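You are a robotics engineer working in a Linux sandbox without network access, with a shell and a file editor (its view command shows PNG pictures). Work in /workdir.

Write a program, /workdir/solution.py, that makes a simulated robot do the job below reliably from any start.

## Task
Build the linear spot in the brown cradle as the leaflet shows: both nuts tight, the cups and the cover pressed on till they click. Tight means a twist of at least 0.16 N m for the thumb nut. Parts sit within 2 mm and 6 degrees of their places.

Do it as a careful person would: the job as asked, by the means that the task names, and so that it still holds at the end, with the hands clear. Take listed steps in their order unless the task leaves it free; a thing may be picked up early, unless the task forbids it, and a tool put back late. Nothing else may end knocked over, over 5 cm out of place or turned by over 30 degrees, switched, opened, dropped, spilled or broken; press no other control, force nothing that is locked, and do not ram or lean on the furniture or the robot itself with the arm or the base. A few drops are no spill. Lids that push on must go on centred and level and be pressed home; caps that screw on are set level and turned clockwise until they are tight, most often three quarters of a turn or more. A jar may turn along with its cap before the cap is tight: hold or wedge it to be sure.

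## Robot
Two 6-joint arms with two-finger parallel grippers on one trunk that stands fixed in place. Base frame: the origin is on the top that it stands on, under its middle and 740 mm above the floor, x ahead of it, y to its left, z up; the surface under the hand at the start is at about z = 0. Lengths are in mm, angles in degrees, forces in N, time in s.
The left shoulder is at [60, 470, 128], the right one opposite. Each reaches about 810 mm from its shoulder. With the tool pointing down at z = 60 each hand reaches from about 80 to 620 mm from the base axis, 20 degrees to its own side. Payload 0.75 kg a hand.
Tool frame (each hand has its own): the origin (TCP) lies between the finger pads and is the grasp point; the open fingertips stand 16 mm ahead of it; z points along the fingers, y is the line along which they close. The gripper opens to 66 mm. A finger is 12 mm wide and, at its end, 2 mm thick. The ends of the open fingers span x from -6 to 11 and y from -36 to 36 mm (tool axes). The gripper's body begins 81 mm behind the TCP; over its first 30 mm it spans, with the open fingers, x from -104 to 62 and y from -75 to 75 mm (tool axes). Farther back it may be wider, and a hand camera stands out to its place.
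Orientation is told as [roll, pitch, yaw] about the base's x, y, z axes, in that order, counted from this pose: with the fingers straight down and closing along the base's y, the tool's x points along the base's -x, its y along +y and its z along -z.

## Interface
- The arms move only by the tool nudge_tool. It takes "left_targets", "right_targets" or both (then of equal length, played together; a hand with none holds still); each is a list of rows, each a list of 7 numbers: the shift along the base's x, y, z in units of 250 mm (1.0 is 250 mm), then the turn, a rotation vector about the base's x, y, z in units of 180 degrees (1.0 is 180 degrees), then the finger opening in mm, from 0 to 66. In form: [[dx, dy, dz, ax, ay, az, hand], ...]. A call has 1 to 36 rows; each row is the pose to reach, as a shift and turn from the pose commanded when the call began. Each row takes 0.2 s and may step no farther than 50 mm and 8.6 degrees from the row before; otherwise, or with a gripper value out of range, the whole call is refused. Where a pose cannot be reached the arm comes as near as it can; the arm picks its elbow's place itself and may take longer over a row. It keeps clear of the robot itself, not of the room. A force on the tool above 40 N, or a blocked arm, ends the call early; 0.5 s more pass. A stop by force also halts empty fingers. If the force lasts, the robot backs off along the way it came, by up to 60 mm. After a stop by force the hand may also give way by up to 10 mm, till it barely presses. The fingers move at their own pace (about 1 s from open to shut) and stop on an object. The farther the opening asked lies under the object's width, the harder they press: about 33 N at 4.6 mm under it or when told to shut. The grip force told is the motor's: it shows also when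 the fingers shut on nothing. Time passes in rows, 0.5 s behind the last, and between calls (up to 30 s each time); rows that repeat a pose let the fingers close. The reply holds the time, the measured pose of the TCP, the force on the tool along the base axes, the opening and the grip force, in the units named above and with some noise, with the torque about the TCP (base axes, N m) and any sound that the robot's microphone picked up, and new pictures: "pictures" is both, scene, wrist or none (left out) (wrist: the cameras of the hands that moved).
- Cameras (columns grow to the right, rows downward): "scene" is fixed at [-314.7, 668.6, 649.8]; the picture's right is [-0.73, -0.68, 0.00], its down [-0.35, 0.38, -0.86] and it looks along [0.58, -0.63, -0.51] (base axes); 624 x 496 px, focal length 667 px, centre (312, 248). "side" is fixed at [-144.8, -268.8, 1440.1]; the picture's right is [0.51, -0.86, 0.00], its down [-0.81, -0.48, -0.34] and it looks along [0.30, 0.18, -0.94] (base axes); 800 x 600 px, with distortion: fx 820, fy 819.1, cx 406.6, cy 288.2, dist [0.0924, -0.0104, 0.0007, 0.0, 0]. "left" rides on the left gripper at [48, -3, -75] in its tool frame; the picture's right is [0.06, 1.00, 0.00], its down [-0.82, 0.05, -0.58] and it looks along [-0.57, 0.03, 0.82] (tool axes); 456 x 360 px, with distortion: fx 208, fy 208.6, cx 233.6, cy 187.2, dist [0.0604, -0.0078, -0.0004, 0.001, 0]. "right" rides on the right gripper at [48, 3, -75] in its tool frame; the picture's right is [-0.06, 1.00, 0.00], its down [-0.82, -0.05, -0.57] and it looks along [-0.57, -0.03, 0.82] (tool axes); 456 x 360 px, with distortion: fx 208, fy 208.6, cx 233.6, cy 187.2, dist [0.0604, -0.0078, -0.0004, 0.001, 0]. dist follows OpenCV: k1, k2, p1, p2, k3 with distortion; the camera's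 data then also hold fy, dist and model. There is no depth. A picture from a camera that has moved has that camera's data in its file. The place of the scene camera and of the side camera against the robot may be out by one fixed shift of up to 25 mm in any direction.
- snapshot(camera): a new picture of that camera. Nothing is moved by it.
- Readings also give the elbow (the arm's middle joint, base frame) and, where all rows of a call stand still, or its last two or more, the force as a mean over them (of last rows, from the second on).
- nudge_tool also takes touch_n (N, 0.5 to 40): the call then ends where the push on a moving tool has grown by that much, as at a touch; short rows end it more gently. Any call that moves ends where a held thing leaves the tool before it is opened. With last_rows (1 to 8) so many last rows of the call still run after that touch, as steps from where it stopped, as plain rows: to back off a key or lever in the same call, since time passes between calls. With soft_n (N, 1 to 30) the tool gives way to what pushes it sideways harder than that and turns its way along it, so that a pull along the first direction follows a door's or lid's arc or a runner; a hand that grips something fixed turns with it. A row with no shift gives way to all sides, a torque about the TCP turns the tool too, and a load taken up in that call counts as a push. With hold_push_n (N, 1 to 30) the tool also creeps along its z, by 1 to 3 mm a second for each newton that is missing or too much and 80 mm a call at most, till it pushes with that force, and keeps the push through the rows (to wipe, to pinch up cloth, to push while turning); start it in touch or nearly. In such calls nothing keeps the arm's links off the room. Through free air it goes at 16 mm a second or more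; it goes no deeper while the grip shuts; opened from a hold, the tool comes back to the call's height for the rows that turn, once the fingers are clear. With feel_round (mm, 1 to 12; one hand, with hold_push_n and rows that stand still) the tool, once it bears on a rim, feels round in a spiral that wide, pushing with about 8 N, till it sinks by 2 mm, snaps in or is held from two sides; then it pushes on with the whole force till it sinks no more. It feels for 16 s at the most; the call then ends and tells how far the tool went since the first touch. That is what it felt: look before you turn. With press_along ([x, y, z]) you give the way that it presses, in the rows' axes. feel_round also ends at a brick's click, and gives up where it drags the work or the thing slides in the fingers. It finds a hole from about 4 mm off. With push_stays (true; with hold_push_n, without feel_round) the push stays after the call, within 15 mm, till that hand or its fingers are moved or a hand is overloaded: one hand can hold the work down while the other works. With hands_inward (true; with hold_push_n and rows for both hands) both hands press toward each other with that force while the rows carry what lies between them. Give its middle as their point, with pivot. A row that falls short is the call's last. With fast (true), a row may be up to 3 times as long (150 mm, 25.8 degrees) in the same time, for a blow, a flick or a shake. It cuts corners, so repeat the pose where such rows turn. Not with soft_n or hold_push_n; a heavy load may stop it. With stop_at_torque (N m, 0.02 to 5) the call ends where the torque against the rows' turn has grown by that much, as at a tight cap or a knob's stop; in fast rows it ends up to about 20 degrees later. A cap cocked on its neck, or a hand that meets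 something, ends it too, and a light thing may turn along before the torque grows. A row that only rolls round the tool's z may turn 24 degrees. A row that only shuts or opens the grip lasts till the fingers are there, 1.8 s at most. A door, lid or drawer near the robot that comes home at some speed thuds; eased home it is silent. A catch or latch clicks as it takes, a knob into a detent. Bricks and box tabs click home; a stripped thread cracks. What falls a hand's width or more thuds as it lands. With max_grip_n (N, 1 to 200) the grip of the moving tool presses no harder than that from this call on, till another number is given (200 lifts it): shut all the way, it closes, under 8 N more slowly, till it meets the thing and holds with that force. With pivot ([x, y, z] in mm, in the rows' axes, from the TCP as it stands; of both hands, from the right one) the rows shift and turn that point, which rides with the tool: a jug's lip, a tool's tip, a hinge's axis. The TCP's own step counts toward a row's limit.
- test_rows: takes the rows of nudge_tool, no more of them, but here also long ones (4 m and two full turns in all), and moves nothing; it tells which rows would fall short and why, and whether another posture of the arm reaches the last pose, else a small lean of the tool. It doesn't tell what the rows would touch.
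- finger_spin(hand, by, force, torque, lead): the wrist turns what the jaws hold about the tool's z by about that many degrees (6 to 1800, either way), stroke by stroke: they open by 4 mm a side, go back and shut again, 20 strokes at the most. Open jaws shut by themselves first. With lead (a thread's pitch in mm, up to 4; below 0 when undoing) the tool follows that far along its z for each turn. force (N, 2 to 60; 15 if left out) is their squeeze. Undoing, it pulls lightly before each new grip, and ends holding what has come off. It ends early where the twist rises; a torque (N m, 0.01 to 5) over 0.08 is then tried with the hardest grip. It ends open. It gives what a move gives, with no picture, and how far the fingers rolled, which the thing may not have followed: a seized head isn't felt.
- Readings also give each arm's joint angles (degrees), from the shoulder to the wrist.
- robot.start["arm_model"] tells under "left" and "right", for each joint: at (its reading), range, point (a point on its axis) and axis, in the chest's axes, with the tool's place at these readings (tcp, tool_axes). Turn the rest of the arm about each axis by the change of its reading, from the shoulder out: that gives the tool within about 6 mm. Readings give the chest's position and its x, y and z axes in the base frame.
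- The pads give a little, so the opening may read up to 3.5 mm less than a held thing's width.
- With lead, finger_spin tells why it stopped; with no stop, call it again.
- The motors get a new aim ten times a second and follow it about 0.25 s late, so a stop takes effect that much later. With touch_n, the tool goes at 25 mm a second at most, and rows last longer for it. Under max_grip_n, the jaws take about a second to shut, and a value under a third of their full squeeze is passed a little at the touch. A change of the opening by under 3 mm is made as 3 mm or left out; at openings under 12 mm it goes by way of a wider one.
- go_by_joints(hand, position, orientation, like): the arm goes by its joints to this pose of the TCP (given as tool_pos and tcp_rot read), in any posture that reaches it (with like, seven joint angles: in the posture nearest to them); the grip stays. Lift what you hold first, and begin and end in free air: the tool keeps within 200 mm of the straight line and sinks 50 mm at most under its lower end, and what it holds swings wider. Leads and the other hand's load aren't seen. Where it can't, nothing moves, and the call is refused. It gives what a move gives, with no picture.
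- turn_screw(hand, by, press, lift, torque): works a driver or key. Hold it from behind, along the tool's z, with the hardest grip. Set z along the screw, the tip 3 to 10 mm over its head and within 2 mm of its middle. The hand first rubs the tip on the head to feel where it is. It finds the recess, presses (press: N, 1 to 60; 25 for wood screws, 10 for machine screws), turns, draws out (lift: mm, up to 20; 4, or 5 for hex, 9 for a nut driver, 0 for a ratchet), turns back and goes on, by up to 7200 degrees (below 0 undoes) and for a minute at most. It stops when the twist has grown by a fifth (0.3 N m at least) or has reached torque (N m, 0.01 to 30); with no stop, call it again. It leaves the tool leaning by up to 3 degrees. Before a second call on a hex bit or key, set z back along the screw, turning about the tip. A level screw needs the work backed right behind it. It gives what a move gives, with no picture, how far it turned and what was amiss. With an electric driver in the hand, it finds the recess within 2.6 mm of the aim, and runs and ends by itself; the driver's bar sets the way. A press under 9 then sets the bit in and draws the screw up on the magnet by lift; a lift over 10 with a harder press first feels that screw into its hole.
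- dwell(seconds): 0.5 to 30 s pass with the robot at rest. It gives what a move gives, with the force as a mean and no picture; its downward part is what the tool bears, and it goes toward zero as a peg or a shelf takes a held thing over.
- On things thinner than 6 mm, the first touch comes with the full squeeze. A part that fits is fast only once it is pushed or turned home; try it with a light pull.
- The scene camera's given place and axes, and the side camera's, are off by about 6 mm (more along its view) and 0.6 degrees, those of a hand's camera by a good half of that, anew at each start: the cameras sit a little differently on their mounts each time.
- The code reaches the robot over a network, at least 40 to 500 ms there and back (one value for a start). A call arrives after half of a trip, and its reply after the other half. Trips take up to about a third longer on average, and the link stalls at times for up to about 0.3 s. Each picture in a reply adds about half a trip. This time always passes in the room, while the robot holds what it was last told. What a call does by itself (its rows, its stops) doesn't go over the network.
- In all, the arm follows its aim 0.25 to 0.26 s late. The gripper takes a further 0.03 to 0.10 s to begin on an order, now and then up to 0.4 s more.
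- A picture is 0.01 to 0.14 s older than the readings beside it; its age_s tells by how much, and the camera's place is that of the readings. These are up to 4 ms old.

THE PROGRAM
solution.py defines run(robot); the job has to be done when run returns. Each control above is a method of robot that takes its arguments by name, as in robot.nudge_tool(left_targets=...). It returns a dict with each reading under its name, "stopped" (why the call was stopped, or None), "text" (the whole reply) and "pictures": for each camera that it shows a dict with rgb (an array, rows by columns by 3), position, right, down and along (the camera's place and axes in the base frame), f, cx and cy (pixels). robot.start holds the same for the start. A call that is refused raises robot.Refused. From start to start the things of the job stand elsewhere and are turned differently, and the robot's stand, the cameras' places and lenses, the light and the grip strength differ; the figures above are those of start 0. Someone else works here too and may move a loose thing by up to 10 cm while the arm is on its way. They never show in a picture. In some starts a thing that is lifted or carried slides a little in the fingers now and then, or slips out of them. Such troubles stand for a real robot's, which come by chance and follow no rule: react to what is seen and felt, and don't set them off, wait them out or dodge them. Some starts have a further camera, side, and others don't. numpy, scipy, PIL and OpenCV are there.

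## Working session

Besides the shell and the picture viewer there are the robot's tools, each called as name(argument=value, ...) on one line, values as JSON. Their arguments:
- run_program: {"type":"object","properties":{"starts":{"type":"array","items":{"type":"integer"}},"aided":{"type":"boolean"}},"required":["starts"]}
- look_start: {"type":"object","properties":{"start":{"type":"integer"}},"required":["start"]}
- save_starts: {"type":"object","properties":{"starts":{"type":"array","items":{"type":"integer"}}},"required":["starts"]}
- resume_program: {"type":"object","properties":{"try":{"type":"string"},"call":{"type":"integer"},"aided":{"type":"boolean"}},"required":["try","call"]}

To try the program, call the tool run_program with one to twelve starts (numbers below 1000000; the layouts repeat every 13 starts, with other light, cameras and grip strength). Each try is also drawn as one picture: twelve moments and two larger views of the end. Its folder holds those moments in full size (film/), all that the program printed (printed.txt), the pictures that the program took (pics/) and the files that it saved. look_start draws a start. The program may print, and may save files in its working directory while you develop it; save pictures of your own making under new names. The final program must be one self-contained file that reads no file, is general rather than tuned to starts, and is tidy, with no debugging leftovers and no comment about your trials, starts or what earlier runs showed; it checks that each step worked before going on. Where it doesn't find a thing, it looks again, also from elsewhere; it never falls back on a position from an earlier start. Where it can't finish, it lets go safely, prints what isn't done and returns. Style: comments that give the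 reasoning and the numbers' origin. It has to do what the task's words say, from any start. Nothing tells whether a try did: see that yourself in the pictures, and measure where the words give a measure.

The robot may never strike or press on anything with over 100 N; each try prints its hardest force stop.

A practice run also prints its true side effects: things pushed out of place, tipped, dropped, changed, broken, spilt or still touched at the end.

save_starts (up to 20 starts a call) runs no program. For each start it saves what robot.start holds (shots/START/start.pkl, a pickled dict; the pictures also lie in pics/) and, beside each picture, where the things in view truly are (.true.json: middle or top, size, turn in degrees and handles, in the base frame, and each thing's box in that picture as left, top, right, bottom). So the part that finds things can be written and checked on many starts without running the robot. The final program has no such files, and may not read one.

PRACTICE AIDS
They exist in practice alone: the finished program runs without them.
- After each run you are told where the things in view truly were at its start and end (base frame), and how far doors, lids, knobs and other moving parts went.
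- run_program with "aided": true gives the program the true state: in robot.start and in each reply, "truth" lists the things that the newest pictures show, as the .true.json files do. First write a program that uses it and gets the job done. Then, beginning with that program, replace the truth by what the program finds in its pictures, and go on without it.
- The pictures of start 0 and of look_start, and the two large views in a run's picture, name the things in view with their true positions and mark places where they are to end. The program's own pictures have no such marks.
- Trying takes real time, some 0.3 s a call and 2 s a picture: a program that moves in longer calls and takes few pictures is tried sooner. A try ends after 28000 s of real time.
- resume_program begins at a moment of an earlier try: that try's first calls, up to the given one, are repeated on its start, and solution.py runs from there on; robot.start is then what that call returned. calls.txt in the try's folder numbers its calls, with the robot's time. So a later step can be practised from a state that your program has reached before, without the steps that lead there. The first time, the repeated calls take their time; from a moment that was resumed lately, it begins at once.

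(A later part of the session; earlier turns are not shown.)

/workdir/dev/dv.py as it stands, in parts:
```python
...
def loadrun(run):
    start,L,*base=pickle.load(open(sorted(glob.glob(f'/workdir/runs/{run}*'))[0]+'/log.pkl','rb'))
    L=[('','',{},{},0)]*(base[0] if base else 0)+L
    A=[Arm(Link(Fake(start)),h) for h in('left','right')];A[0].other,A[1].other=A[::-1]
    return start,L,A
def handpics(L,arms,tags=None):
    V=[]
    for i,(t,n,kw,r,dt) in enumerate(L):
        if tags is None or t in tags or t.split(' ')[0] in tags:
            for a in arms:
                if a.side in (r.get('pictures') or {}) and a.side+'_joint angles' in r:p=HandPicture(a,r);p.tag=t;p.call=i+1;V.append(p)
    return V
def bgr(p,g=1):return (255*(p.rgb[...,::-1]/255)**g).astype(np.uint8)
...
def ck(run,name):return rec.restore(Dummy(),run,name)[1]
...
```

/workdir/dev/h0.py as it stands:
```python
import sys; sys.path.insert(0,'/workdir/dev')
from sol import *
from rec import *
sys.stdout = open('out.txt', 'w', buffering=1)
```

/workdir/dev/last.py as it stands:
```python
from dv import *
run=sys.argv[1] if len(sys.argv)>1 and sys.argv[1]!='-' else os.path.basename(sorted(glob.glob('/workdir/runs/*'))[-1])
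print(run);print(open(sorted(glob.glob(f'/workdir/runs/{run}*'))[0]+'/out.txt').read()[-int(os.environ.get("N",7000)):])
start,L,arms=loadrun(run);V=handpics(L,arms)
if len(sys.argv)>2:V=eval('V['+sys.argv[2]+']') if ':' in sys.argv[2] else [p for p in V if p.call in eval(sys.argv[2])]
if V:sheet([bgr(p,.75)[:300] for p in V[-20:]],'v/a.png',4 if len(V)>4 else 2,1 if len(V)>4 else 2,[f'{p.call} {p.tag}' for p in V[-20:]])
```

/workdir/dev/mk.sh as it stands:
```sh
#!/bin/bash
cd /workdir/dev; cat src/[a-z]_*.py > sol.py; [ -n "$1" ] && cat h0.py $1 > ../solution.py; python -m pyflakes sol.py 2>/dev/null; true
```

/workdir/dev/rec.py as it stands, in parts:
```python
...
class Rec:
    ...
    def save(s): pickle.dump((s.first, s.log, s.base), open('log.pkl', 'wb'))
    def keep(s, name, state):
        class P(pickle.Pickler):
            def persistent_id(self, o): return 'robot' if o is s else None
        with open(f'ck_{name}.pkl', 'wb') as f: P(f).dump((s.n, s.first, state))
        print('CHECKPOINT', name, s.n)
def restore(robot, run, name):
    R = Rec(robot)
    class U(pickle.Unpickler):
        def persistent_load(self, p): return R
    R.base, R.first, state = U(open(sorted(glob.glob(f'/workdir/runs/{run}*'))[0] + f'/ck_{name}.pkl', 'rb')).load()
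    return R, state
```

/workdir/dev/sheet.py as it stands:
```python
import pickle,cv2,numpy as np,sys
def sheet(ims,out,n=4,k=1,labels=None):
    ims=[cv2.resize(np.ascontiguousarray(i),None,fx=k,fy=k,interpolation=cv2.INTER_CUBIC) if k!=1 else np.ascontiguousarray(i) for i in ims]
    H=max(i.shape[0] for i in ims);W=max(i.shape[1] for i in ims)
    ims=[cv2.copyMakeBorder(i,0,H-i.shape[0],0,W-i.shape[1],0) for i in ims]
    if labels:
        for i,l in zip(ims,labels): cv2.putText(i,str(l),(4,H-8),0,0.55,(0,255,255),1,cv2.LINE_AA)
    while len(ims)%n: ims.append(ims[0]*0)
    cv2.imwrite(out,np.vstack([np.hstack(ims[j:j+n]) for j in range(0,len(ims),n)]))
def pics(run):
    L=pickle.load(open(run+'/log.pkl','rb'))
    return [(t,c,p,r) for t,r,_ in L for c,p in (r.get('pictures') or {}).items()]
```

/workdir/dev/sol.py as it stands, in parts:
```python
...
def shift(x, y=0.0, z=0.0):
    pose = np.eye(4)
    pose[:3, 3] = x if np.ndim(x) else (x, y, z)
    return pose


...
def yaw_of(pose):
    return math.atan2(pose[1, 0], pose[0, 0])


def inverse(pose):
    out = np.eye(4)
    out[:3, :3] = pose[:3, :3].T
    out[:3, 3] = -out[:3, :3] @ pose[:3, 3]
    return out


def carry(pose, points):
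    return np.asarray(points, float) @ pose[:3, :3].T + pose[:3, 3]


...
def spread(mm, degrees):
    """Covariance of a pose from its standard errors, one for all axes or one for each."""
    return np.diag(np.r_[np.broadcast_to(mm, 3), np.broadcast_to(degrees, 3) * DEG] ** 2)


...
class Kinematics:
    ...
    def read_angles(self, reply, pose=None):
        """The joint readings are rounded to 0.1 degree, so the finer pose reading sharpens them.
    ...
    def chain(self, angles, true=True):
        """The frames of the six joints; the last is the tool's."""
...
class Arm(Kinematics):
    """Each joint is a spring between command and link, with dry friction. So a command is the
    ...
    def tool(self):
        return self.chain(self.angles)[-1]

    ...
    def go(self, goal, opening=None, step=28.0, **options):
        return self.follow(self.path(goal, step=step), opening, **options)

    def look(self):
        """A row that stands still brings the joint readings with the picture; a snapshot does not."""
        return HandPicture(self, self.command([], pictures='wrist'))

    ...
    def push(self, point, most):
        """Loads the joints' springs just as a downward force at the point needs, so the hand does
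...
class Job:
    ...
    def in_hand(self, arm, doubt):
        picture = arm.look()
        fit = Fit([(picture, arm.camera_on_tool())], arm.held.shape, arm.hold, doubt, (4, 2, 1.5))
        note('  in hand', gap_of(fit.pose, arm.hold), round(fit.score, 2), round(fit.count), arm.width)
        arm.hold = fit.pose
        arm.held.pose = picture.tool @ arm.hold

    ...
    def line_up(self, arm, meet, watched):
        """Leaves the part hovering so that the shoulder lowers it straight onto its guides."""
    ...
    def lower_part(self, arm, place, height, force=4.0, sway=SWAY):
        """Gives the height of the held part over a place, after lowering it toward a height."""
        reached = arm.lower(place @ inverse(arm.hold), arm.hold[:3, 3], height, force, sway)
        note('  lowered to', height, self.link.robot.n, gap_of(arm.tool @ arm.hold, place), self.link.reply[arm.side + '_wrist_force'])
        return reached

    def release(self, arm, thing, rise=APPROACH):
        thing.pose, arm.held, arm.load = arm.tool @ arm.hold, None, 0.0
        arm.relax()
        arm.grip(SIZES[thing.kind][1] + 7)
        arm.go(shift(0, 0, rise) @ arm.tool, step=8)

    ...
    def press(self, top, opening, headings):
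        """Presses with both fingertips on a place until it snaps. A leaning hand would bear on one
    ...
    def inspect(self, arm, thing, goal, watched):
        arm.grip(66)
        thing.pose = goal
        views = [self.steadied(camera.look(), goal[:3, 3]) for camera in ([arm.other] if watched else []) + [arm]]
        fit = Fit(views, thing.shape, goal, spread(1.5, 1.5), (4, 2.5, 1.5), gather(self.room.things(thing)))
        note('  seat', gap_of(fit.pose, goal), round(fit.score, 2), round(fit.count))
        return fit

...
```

```bash
cd /workdir/dev
cat > x9.py <<'E'
def run(robot):
  R,(job,arm,goal,w)=restore(robot,'036_start0','cover_hover');thing=arm.held
  try:
    meet=shift(0,0,5)@goal
    job.line_up(arm,meet,w);R.keep('low',(job,arm,goal,w))
    job.lower_part(arm,meet,-10);arm.other.look()
    job.release(arm,thing);f=job.inspect(arm,thing,goal,w);thing.pose=f.pose
    R.keep('on',(job,arm,thing,goal,w));push=Arm.push
    Arm.push=lambda s,p,m:push(s,p,39)
    y=yaw_of(thing.pose)
    arm=job.press(carry(thing.pose,(-16,0,38)),28,(y,y+math.pi));print(arm)
    arm=job.arms[1];f=job.inspect(arm,thing,goal,False)
  except Exception: print(traceback.format_exc())
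  finally:R.save()
E
./mk.sh x9.py
```

```text
(no output)
```

resume_program(try="036_start0", call=1161)

```text
start 0: the program ran to its end; ended at 2924 s after 53 calls; force stops 0; side effects: none; picture: runs/037_start0/film.png
truly, at the start (base frame, mm): heat sink middle [77.0, 219.0, 27.0], turned 77.0 degrees; copper bar middle [220.0, 327.0, 2.0], turned -98.0 degrees; led strip middle [362.0, 295.0, 15.0], turned -90.0 degrees; lens carrier middle [450.0, 237.0, 4.0], turned 155.0 degrees; spring clip middle [563.0, -363.0, 8.0], turned 99.0 degrees; spring clip middle [292.0, -386.0, 8.0], turned -79.0 degrees; cell lens middle [113.0, -3.0, 8.0], turned -161.0 degrees; cell lens middle [256.0, -12.0, 8.0], turned -151.0 degrees; cell lens middle [467.0, -465.0, 8.0], turned 14.0 degrees; cell lens middle [462.0, 24.0, 8.0], turned -163.0 degrees; thumb nut middle [268.0, 160.0, 7.0], turned 98.0 degrees; thumb nut middle [434.0, 72.0, 7.0], turned 114.0 degrees; glare cup middle [491.0, -43.0, 10.0], turned -69.0 degrees; glare cup middle [385.0, -164.0, 10.0], turned -94.0 degrees; glare cup middle [219.0, -342.0, 10.0], turned 174.0 degrees; glare cup middle [325.0, -279.0, 10.0], turned 169.0 degrees
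truly, at the end (base frame, mm): heat sink middle [330.0, -11.0, 37.0], turned 90.0 degrees; copper bar middle [331.0, -11.0, 42.0], turned -90.0 degrees; led strip middle [330.0, -11.0, 45.0], turned -90.0 degrees; lens carrier middle [331.0, -11.0, 50.0], turned 90.0 degrees; spring clip middle [331.0, 130.0, 33.0], turned 90.0 degrees; spring clip middle [330.0, -151.0, 33.0], turned -91.0 degrees; cell lens middle [331.0, -11.0, 55.0], turned 118.0 degrees; cell lens middle [330.0, -76.0, 55.0], turned 165.0 degrees; cell lens middle [331.0, -44.0, 55.0], turned -77.0 degrees; thumb nut middle [331.0, 87.0, 61.0], turned 134.0 degrees; glare cup middle [331.0, 53.0, 64.0], turned -54.0 degrees; glare cup middle [331.0, -11.0, 64.0], turned 16.0 degrees; glare cup middle [330.0, -75.0, 64.0], turned -70.0 degrees; glare cup middle [331.0, -43.0, 64.0], turned -81.0 degrees; glare cup middle [331.0, 21.0, 64.0], turned 50.0 degrees; spot cover middle [331.0, -5.0, 68.0], turned -90.0 degrees
```

```bash
cd /workdir/dev; N=9000 python last.py
```

```text
037_start0
   steadied left [ 0.    0.08  0.3  -0.01  0.02  0.07] 0.77 128
   steadied right [0. 0. 0. 0. 0. 0.] 0.0 0
   alone [-1.02 -0.08 -2.78  1.02  0.95 -0.58] 0.45 142
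   alone [-0.45  0.7  -0.88  0.82  2.19 -0.75] 0.4 253
  measured [-1.85 -0.07 -0.41 -0.38  3.7  -0.22] 0.44 off [ 0.87  0.49 10.1  -0.66  3.44  0.28]
  settled 1165 [ 0.53 -0.07  0.08]
   steadied left [-0.02  0.02  0.3   0.03  0.01  0.03] 0.85 112
   steadied right [-0.02  0.    0.01  0.    0.    0.  ] 1.0 2
   alone [-0.71  0.2  -0.03  0.74  2.62  1.24] 1.0 144
   alone [-1.55  0.15  0.6   0.81  3.18  0.85] 0.95 255
  measured [-1.13  0.25  0.22  0.9   3.07  0.87] 0.98 off [ 0.04 -0.02  9.66  0.18  6.34  0.73]
  settled 1172 [0.23 0.24 0.03]
CHECKPOINT low 1172
  lowered to -10 1176 [ 2.84 -0.91  7.71  0.14  5.91  0.07] [0.6, 0.9, 0.7]
   steadied left [-0.2  -0.05  0.05  0.06 -0.01 -0.02] 0.72 84
   steadied right [-0.8   0.15  0.24  0.    0.05 -0.06] 0.77 38
  seat [ 0.86  0.67 -1.04 -0.52 -1.43 -1.58] 0.41 274
CHECKPOINT on 1183
   steadied right [-0.01 -0.01  0.02  0.06 -0.   -0.05] 0.88 72
  touch right 0.6958400283012046 -17.41483704200614 [ -2.3    0.07 -17.31   1.48  -0.06   0.1 ] 28.1 3.057308577308091
  pushed 12 False [-1.42 -0.4  -0.58] 27.7 [-2.0, -2.0, 8.2]
  pushed 15 False [-3.17 -0.5  -0.85] 27.7 [-4.7, -3.0, 12.4]
  pushed 18 False [-3.18 -0.42 -0.99] 27.4 [0.9, 1.5, 16.0]
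  pushed 21 False [-3.39 -0.44 -1.08] 27.4 [-3.3, -2.8, 17.3]
  pushed 24 False [-3.47 -0.39 -1.07] 27.4 [-1.4, 0.1, 21.3]
  pushed 27 False [-3.61 -0.4  -1.17] 27.4 [0.4, 2.3, 26.2]
  pushed 30 False [-3.7  -0.39 -1.26] 27.4 [-2.1, -1.6, 26.9]
  pushed 33 False [-3.98 -0.38 -1.45] 27.4 [0.3, 1.9, 30.5]
  pushed 36 False [-4.88 -0.29 -1.67] 27.1 [-2.3, -2.3, 29.2]
  pushed 39 False [-5.17 -0.32 -1.78] 27.1 [-2.0, -1.4, 32.1]
None
   steadied right [ 0.15  0.09  0.08  0.01 -0.    0.  ] 0.9 49
  seat [-1.49  0.6   0.27 -0.09 -1.7  -0.44] 0.51 231
```

View /workdir/dev/v/a.png

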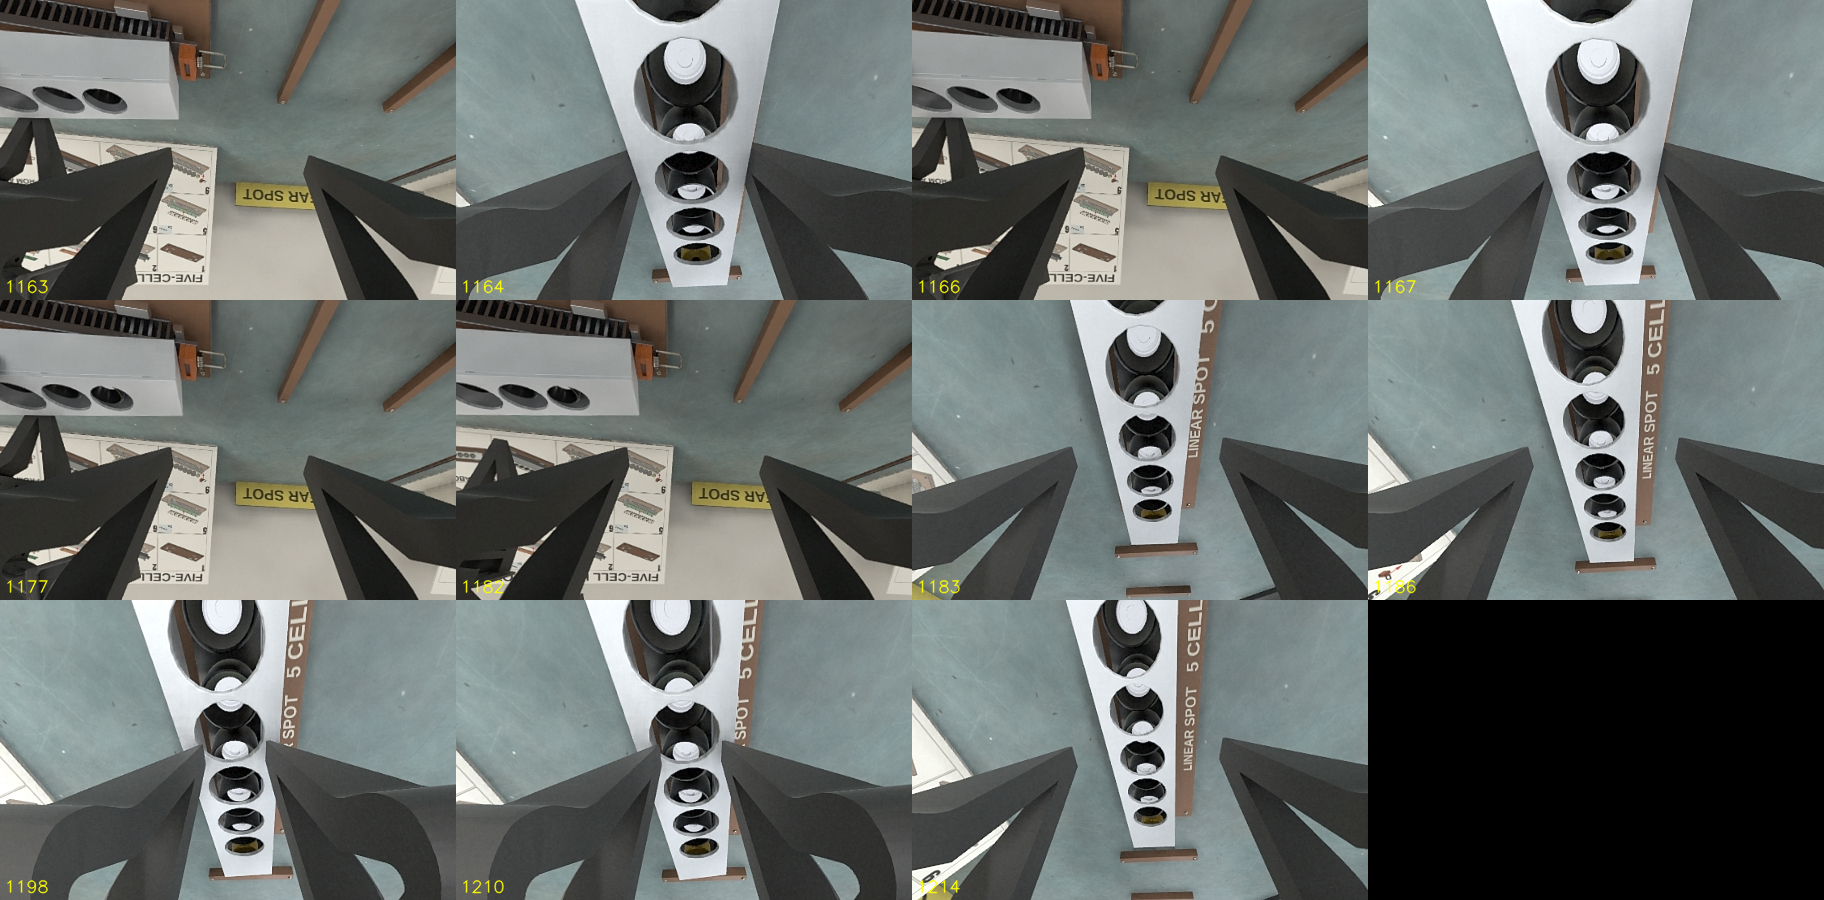

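```bash
cd /workdir/dev; cat > t.py <<'E'
from dv import *
job,arm,thing,goal,w=ck('037_start0','on')
start,L,_=loadrun('037_start0');V=handpics(L,job.arms)
st=ck('036_start0','cover_hover');print(st[1].hold, st[1].tool@st[1].hold)
for i,(t,n,kw,r,dt) in enumerate(L):
    if r and i<1177: a=arm.read_angles(r);print(i+1,len(kw.get('right_targets',[])),carry(inverse(goal)@arm.chain(a)[-1]@st[1].hold,(0,0,0)),r['right_wrist_force'],r['right_wrist_torque'])
ims=[cv2.resize(bgr(p,.55)[:140,:260],None,fx=3.5,fy=3.5,interpolation=cv2.INTER_CUBIC) for p in V if p.call in(1163,1182)]
im=cv2.imread(sorted(glob.glob('../runs/037_start0/film/*'))[-1]);print(sorted(glob.glob('../runs/037_start0/film/*')),im.shape)
sheet(ims,'v/a.png',2)
E
python t.py
```

```text
[[-1.   -0.   -0.08  3.29]
 [-0.01  1.    0.02 -0.43]
 [ 0.08  0.02 -1.   37.61]
 [ 0.    0.    0.    1.  ]] [[  0.    -1.     0.   329.99]
 [  1.     0.     0.   -12.33]
 [ -0.     0.     1.    80.21]
 [  0.     0.     0.     1.  ]]
1162 9 [ 2.76  0.56 15.52] [1.5, 2.0, 2.8] [-0.12, 0.0, 0.06]
1163 0 [ 2.8   0.54 15.5 ] [0.8, 0.2, 2.1] [-0.19, 0.07, 0.09]
1164 1 [ 2.74  0.57 15.52] [1.1, 2.0, 1.4] [-0.08, 0.04, 0.13]
1165 13 [ 3.07 -0.11 14.91] [1.6, 3.7, -0.7] [-0.01, 0.02, 0.09]
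1166 0 [ 3.02 -0.19 14.8 ] [1.9, 3.3, -0.1] [-0.13, 0.03, 0.04]
1167 1 [ 3.02 -0.19 14.8 ] [1.3, 3.5, 1.6] [-0.15, 0.02, 0.07]
1168 13 [ 3.01 -0.38 14.4 ] [-1.3, -1.5, -0.4] [0.01, -0.05, 0.04]
1169 13 [ 3.35 -0.65 14.16] [1.3, 2.6, 1.6] [-0.34, 0.1, 0.12]
1170 13 [ 3.35 -0.65 14.07] [-1.2, -1.3, -0.9] [0.02, -0.01, 0.05]
1171 13 [ 3.58 -0.83 14.18] [-0.9, -2.6, -1.2] [0.04, 0.01, 0.05]
1172 13 [ 3.8  -0.66 13.97] [-3.6, -4.4, -1.3] [0.03, -0.06, 0.04]
1173 13 [ 5.01 -1.12 13.17] [-2.9, -5.1, 5.1] [0.06, 0.03, 0.17]
1174 13 [ 5.72 -1.23 12.87] [-3.2, -3.0, 5.1] [0.07, -0.09, 0.07]
1175 13 [ 5.9  -1.12 12.88] [1.5, 3.9, 9.2] [-0.32, -0.05, 0.11]
1176 3 [ 5.81 -1.13 12.88] [0.6, 0.9, 0.7] [0.28, -0.01, 0.05]
1177 0 [ 5.82 -1.13 12.97] [0.2, 2.3, -0.1] [0.27, -0.01, 0.03]
['../runs/037_start0/film/00_2499s.png', '../runs/037_start0/film/01_2499s.png', '../runs/037_start0/film/02_2631s.png', '../runs/037_start0/film/03_2631s.png', '../runs/037_start0/film/04_2631s.png', '../runs/037_start0/film/05_2771s.png', '../runs/037_start0/film/06_2771s.png', '../runs/037_start0/film/07_2918s.png', '../runs/037_start0/film/08_2918s.png', '../runs/037_start0/film/09_2918s.png', '../runs/037_start0/film/10_2924s.png', '../runs/037_start0/film/11_2924s.png'] (400, 640, 3)
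```

View /workdir/dev/v/a.png

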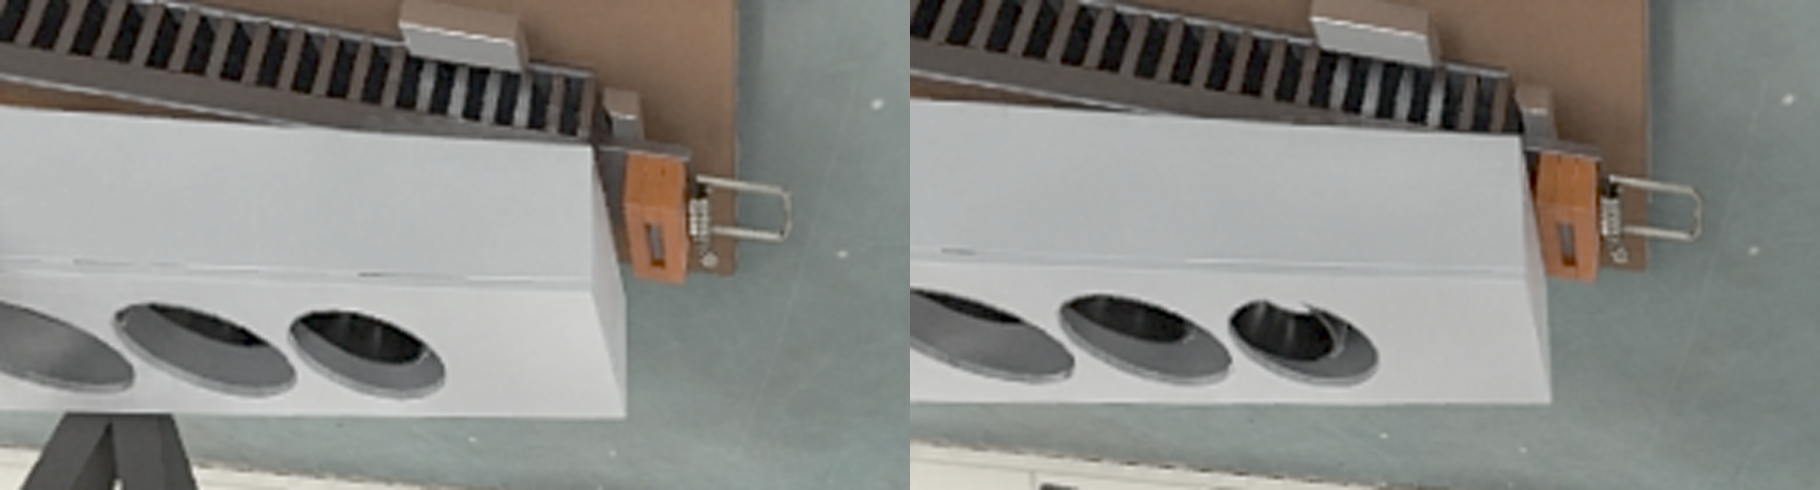

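View /workdir/runs/037_start0/film.png

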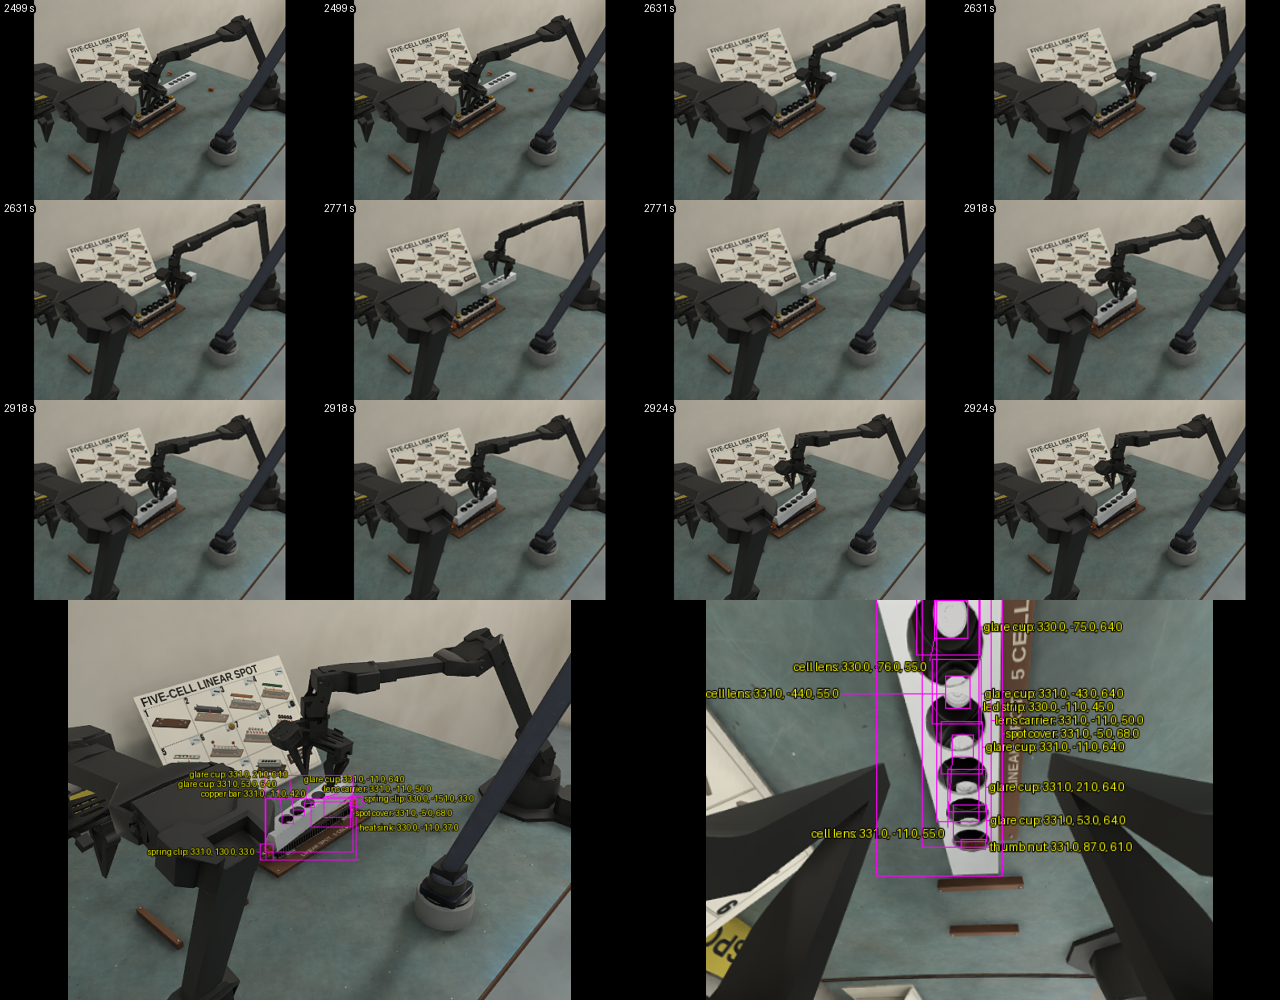

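```bash
cd /workdir/dev
cat > x9.py <<'E'
def run(robot):
  R,(job,arm,goal,w)=restore(robot,'036_start0','cover_hover');thing=arm.held
  try:
    for z in (68,54,40):
      meet=shift(0,0,z-37)@goal
      job.line_up(arm,meet,w)
      job.lower_part(arm,meet,-4 if z>40 else -8);job.in_hand(arm,spread(.5,1.5))
    arm.other.look()
    job.release(arm,thing);f=job.inspect(arm,thing,goal,w);thing.pose=f.pose
    R.keep('on',(job,arm,thing,goal,w));push=Arm.push
    Arm.push=lambda s,p,m:push(s,p,39)
    y=yaw_of(thing.pose)
    arm=job.press(carry(thing.pose,(-16,0,38)),28,(y,y+math.pi));print(arm)
    arm=job.arms[1];f=job.inspect(arm,thing,goal,False)
  except Exception: print(traceback.format_exc())
  finally:R.save()
E
./mk.sh x9.py
```

```text
(no output)
```

resume_program(try="036_start0", call=1161)

```text
start 0: the program ran to its end; ended at 2947 s after 67 calls; force stops 0; side effects: none; picture: runs/038_start0/film.png
truly, at the start (base frame, mm): heat sink middle [77.0, 219.0, 27.0], turned 77.0 degrees; copper bar middle [220.0, 327.0, 2.0], turned -98.0 degrees; led strip middle [362.0, 295.0, 15.0], turned -90.0 degrees; lens carrier middle [450.0, 237.0, 4.0], turned 155.0 degrees; spring clip middle [563.0, -363.0, 8.0], turned 99.0 degrees; spring clip middle [292.0, -386.0, 8.0], turned -79.0 degrees; cell lens middle [113.0, -3.0, 8.0], turned -161.0 degrees; cell lens middle [256.0, -12.0, 8.0], turned -151.0 degrees; cell lens middle [467.0, -465.0, 8.0], turned 14.0 degrees; cell lens middle [462.0, 24.0, 8.0], turned -163.0 degrees; thumb nut middle [268.0, 160.0, 7.0], turned 98.0 degrees; thumb nut middle [434.0, 72.0, 7.0], turned 114.0 degrees; glare cup middle [491.0, -43.0, 10.0], turned -69.0 degrees; glare cup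 middle [385.0, -164.0, 10.0], turned -94.0 degrees; glare cup middle [219.0, -342.0, 10.0], turned 174.0 degrees; glare cup middle [325.0, -279.0, 10.0], turned 169.0 degrees
truly, at the end (base frame, mm): heat sink middle [330.0, -10.0, 37.0], turned 90.0 degrees; copper bar middle [330.0, -11.0, 42.0], turned -90.0 degrees; led strip middle [330.0, -11.0, 45.0], turned -90.0 degrees; lens carrier middle [330.0, -11.0, 50.0], turned 90.0 degrees; spring clip middle [330.0, 131.0, 33.0], turned 90.0 degrees; spring clip middle [330.0, -151.0, 33.0], turned -90.0 degrees; cell lens middle [330.0, -11.0, 55.0], turned 118.0 degrees; cell lens middle [330.0, -75.0, 55.0], turned 165.0 degrees; cell lens middle [330.0, -43.0, 55.0], turned -77.0 degrees; cell lens middle [330.0, 21.0, 55.0], turned 108.0 degrees; glare cup middle [330.0, 53.0, 64.0], turned -54.0 degrees; glare cup middle [330.0, -11.0, 64.0], turned 16.0 degrees; glare cup middle [330.0, -75.0, 64.0], turned -69.0 degrees; glare cup middle [330.0, -43.0, 64.0], turned -80.0 degrees; glare cup middle [330.0, 21.0, 64.0], turned 50.0 degrees; spot cover middle [330.0, -10.0, 55.0], turned -90.0 degrees
```

```bash
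cd /workdir/dev; N=9000 python last.py
```

```text
038_start0
   steadied left [-0.05 -0.14  0.17  0.07 -0.05  0.01] 0.91 257
   steadied right [0. 0. 0. 0. 0. 0.] 0.0 0
   alone [0.58 0.6  0.05 0.15 0.05 0.04] 0.98 124
   alone [-0.16 -0.06  0.22 -0.03  0.06  0.01] 0.98 253
  measured [ 0.08 -0.02 -0.08 -0.02 -0.02  0.01] 0.97 off [ 0.16 -0.66  5.59 -0.06 -0.    0.07]
  settled 1164 [-0.36  0.34 -0.05]
   steadied left [-0.13 -0.16  0.04  0.09 -0.05 -0.03] 0.9 256
   steadied right [0. 0. 0. 0. 0. 0.] 0.0 0
   alone [0.43 0.18 0.1  0.07 0.08 0.12] 0.98 122
   alone [-0.22 -0.03  0.28  0.01  0.07  0.  ] 0.98 253
  measured [-0.02  0.01  0.03  0.03  0.   -0.01] 0.98 off [ 0.12 -0.53  5.6  -0.04 -0.    0.07]
  settled 1168 [-0.1  -0.04 -0.04]
  lowered to -4 1172 [ 0.25  0.35 -4.44  0.69  0.76  0.01] [0.6, 2.8, -0.1]
  in hand [-0.2  -0.06  0.25 -0.03  0.08  0.03] 0.98 253 42.2
   steadied left [-0.3  -0.28 -0.21  0.1  -0.06 -0.06] 0.92 214
   steadied right [0. 0. 0. 0. 0. 0.] 0.0 0
   alone [0.21 0.27 0.19 0.21 0.82 0.3 ] 1.0 135
   alone [-0.46  0.06  0.03  0.13  0.91  0.12] 0.99 252
  measured [-0.39  0.07 -0.03  0.14  0.89  0.1 ] 0.99 off [ 0.56 -0.01  8.9  -0.16  0.8   0.2 ]
  settled 1176 [ 0.58  0.34 -0.19]
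   steadied left [-0.2  -0.26  0.04  0.08 -0.03  0.  ] 0.9 201
   steadied right [0. 0. 0. 0. 0. 0.] 0.0 0
   alone [ 0.49  0.18 -0.01 -0.03 -0.04  0.12] 1.0 136
   alone [-0.07  0.    0.06  0.01  0.03  0.02] 0.98 252
  measured [ 0.08  0.03 -0.11  0.02 -0.02  0.02] 1.0 off [ 0.63  0.    8.78 -0.13  0.78  0.21]
  settled 1182 [-0.36 -0.18 -0.01]
  lowered to -4 1186 [-0.54  0.25 -3.47  0.66  1.67  0.02] [-0.1, -0.7, -1.1]
  in hand [-0.84  0.01  0.22  0.1   1.43  0.19] 0.97 253 42.2
   steadied left [-0.12  0.29  0.23 -0.02  0.03  0.1 ] 0.95 115
   steadied right [-0.04  0.    0.02  0.    0.    0.  ] 1.0 4
   alone [ 0.03  0.33 -0.48  0.27  0.72  0.23] 1.0 142
   alone [-0.54  0.07 -0.02  0.22  1.07  0.06] 0.96 252
  measured [-0.26  0.13 -0.32  0.24  0.97  0.08] 0.97 off [ 0.68 -0.27  8.38  0.22  0.86  0.28]
  settled 1191 [0.01 0.09 0.11]
   steadied left [-0.09  0.28  0.29 -0.02  0.02  0.1 ] 0.93 114
   steadied right [ 0. -0.  0.  0. -0.  0.] 1.0 4
   alone [ 0.06  0.26 -0.19  0.06  0.36  0.14] 1.0 144
   alone [-0.53  0.02  0.27  0.04  0.71 -0.01] 0.97 253
  measured [-0.23  0.04 -0.05  0.02  0.59  0.  ] 0.96 off [ 0.64 -0.6   7.5   0.13  1.32 -0.06]
  settled 1193 [0.01 0.32 0.1 ]
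  lowered to -8 1197 [ 0.77 -0.93  5.41  0.47  1.44 -0.1 ] [2.0, 2.6, 0.5]
  in hand [-0.87  0.09  0.37  0.25  1.23  0.05] 0.95 254 42.2
   steadied left [-0.28  0.22  0.15  0.07 -0.   -0.01] 0.9 84
   steadied right [ 0.05  0.09  0.05  0.01  0.   -0.02] 1.0 30
  seat [-0.54  0.44  0.54 -0.19 -0.03  0.53] 0.99 422
CHECKPOINT on 1205
   steadied right [ 0.05 -0.03  0.05  0.01  0.01  0.01] 1.0 56
  touch right 0.4250897445383533 0.19247270882544854 [-0.87 -0.51  0.26 -0.49  0.63 -0.16] 28.1 3.0083201742131167
  pushed 12 False [ 0.02 -0.05 -0.3 ] 28.1 [1.9, 2.2, 11.0]
  pushed 15 False [-0.09 -0.27 -0.4 ] 28.1 [0.2, 2.0, 12.5]
  pushed 18 False [-0.57 -0.23 -0.86] 28.1 [0.1, 0.2, 14.1]
  # 1222 {'heard': 'snap'}
  pushed 21 True [-0.64 -0.02 -1.4 ] 28.1 [-0.5, 1.4, 17.1]
<sol.Arm object at 0x7f8d80024910>
   steadied right [ 0.39  0.1  -0.09  0.02 -0.02  0.03] 1.0 59
  seat [-0.62  0.3   0.03 -0.32  0.11  0.34] 1.0 187
```

```bash
cd /workdir; ls dev dev/src; wc -l dev/src/*; cat dev/mk.sh dev/h0.py
```

```text
dev:
__pycache__
ba.pkl
ba.py
cal0.pkl
cal1.pkl
cal1.py
cal12.pkl
cal2.pkl
cal2.py
cam.py
cr.pkl
dv.py
e1.py
e2.py
e3.py
e4.py
e5.py
e6.py
e7.py
fitcradle.py
fitfinger.py
h0.py
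inv0.pkl
inv1.pkl
inv10.pkl
inv11.pkl
inv2.pkl
inv3.pkl
inv4.pkl
inv5.pkl
inv6.pkl
inv7.pkl
inv8.pkl
inv9.pkl
last.py
lib0.py
mk.sh
o0.txt
o5.txt
plot.py
rec.py
sheet.py
sol.py
src
t.py
t2.py
t3.py
t4.py
t5.py
t_top.py
tcal.py
true.pkl
tv.py
v
x1.py
x2.py
x3.py
x4.py
x5.py
x6.py
x7.py
x8.py
x9.py
xl.py

dev/src:
a_geom.py
b_vision.py
c_arm.py
d_parts.py
e_calib.py
f_motion.py
g_find.py
h_plan.py
i_job.py
   85 dev/src/a_geom.py
  288 dev/src/b_vision.py
  151 dev/src/c_arm.py
  119 dev/src/d_parts.py
   71 dev/src/e_calib.py
  266 dev/src/f_motion.py
  125 dev/src/g_find.py
  192 dev/src/h_plan.py
  304 dev/src/i_job.py
 1601 total
#!/bin/bash
cd /workdir/dev; cat src/[a-z]_*.py > sol.py; [ -n "$1" ] && cat h0.py $1 > ../solution.py; python -m pyflakes sol.py 2>/dev/null; true
import sys; sys.path.insert(0,'/workdir/dev')
from sol import *
from rec import *
sys.stdout = open('out.txt', 'w', buffering=1)
```

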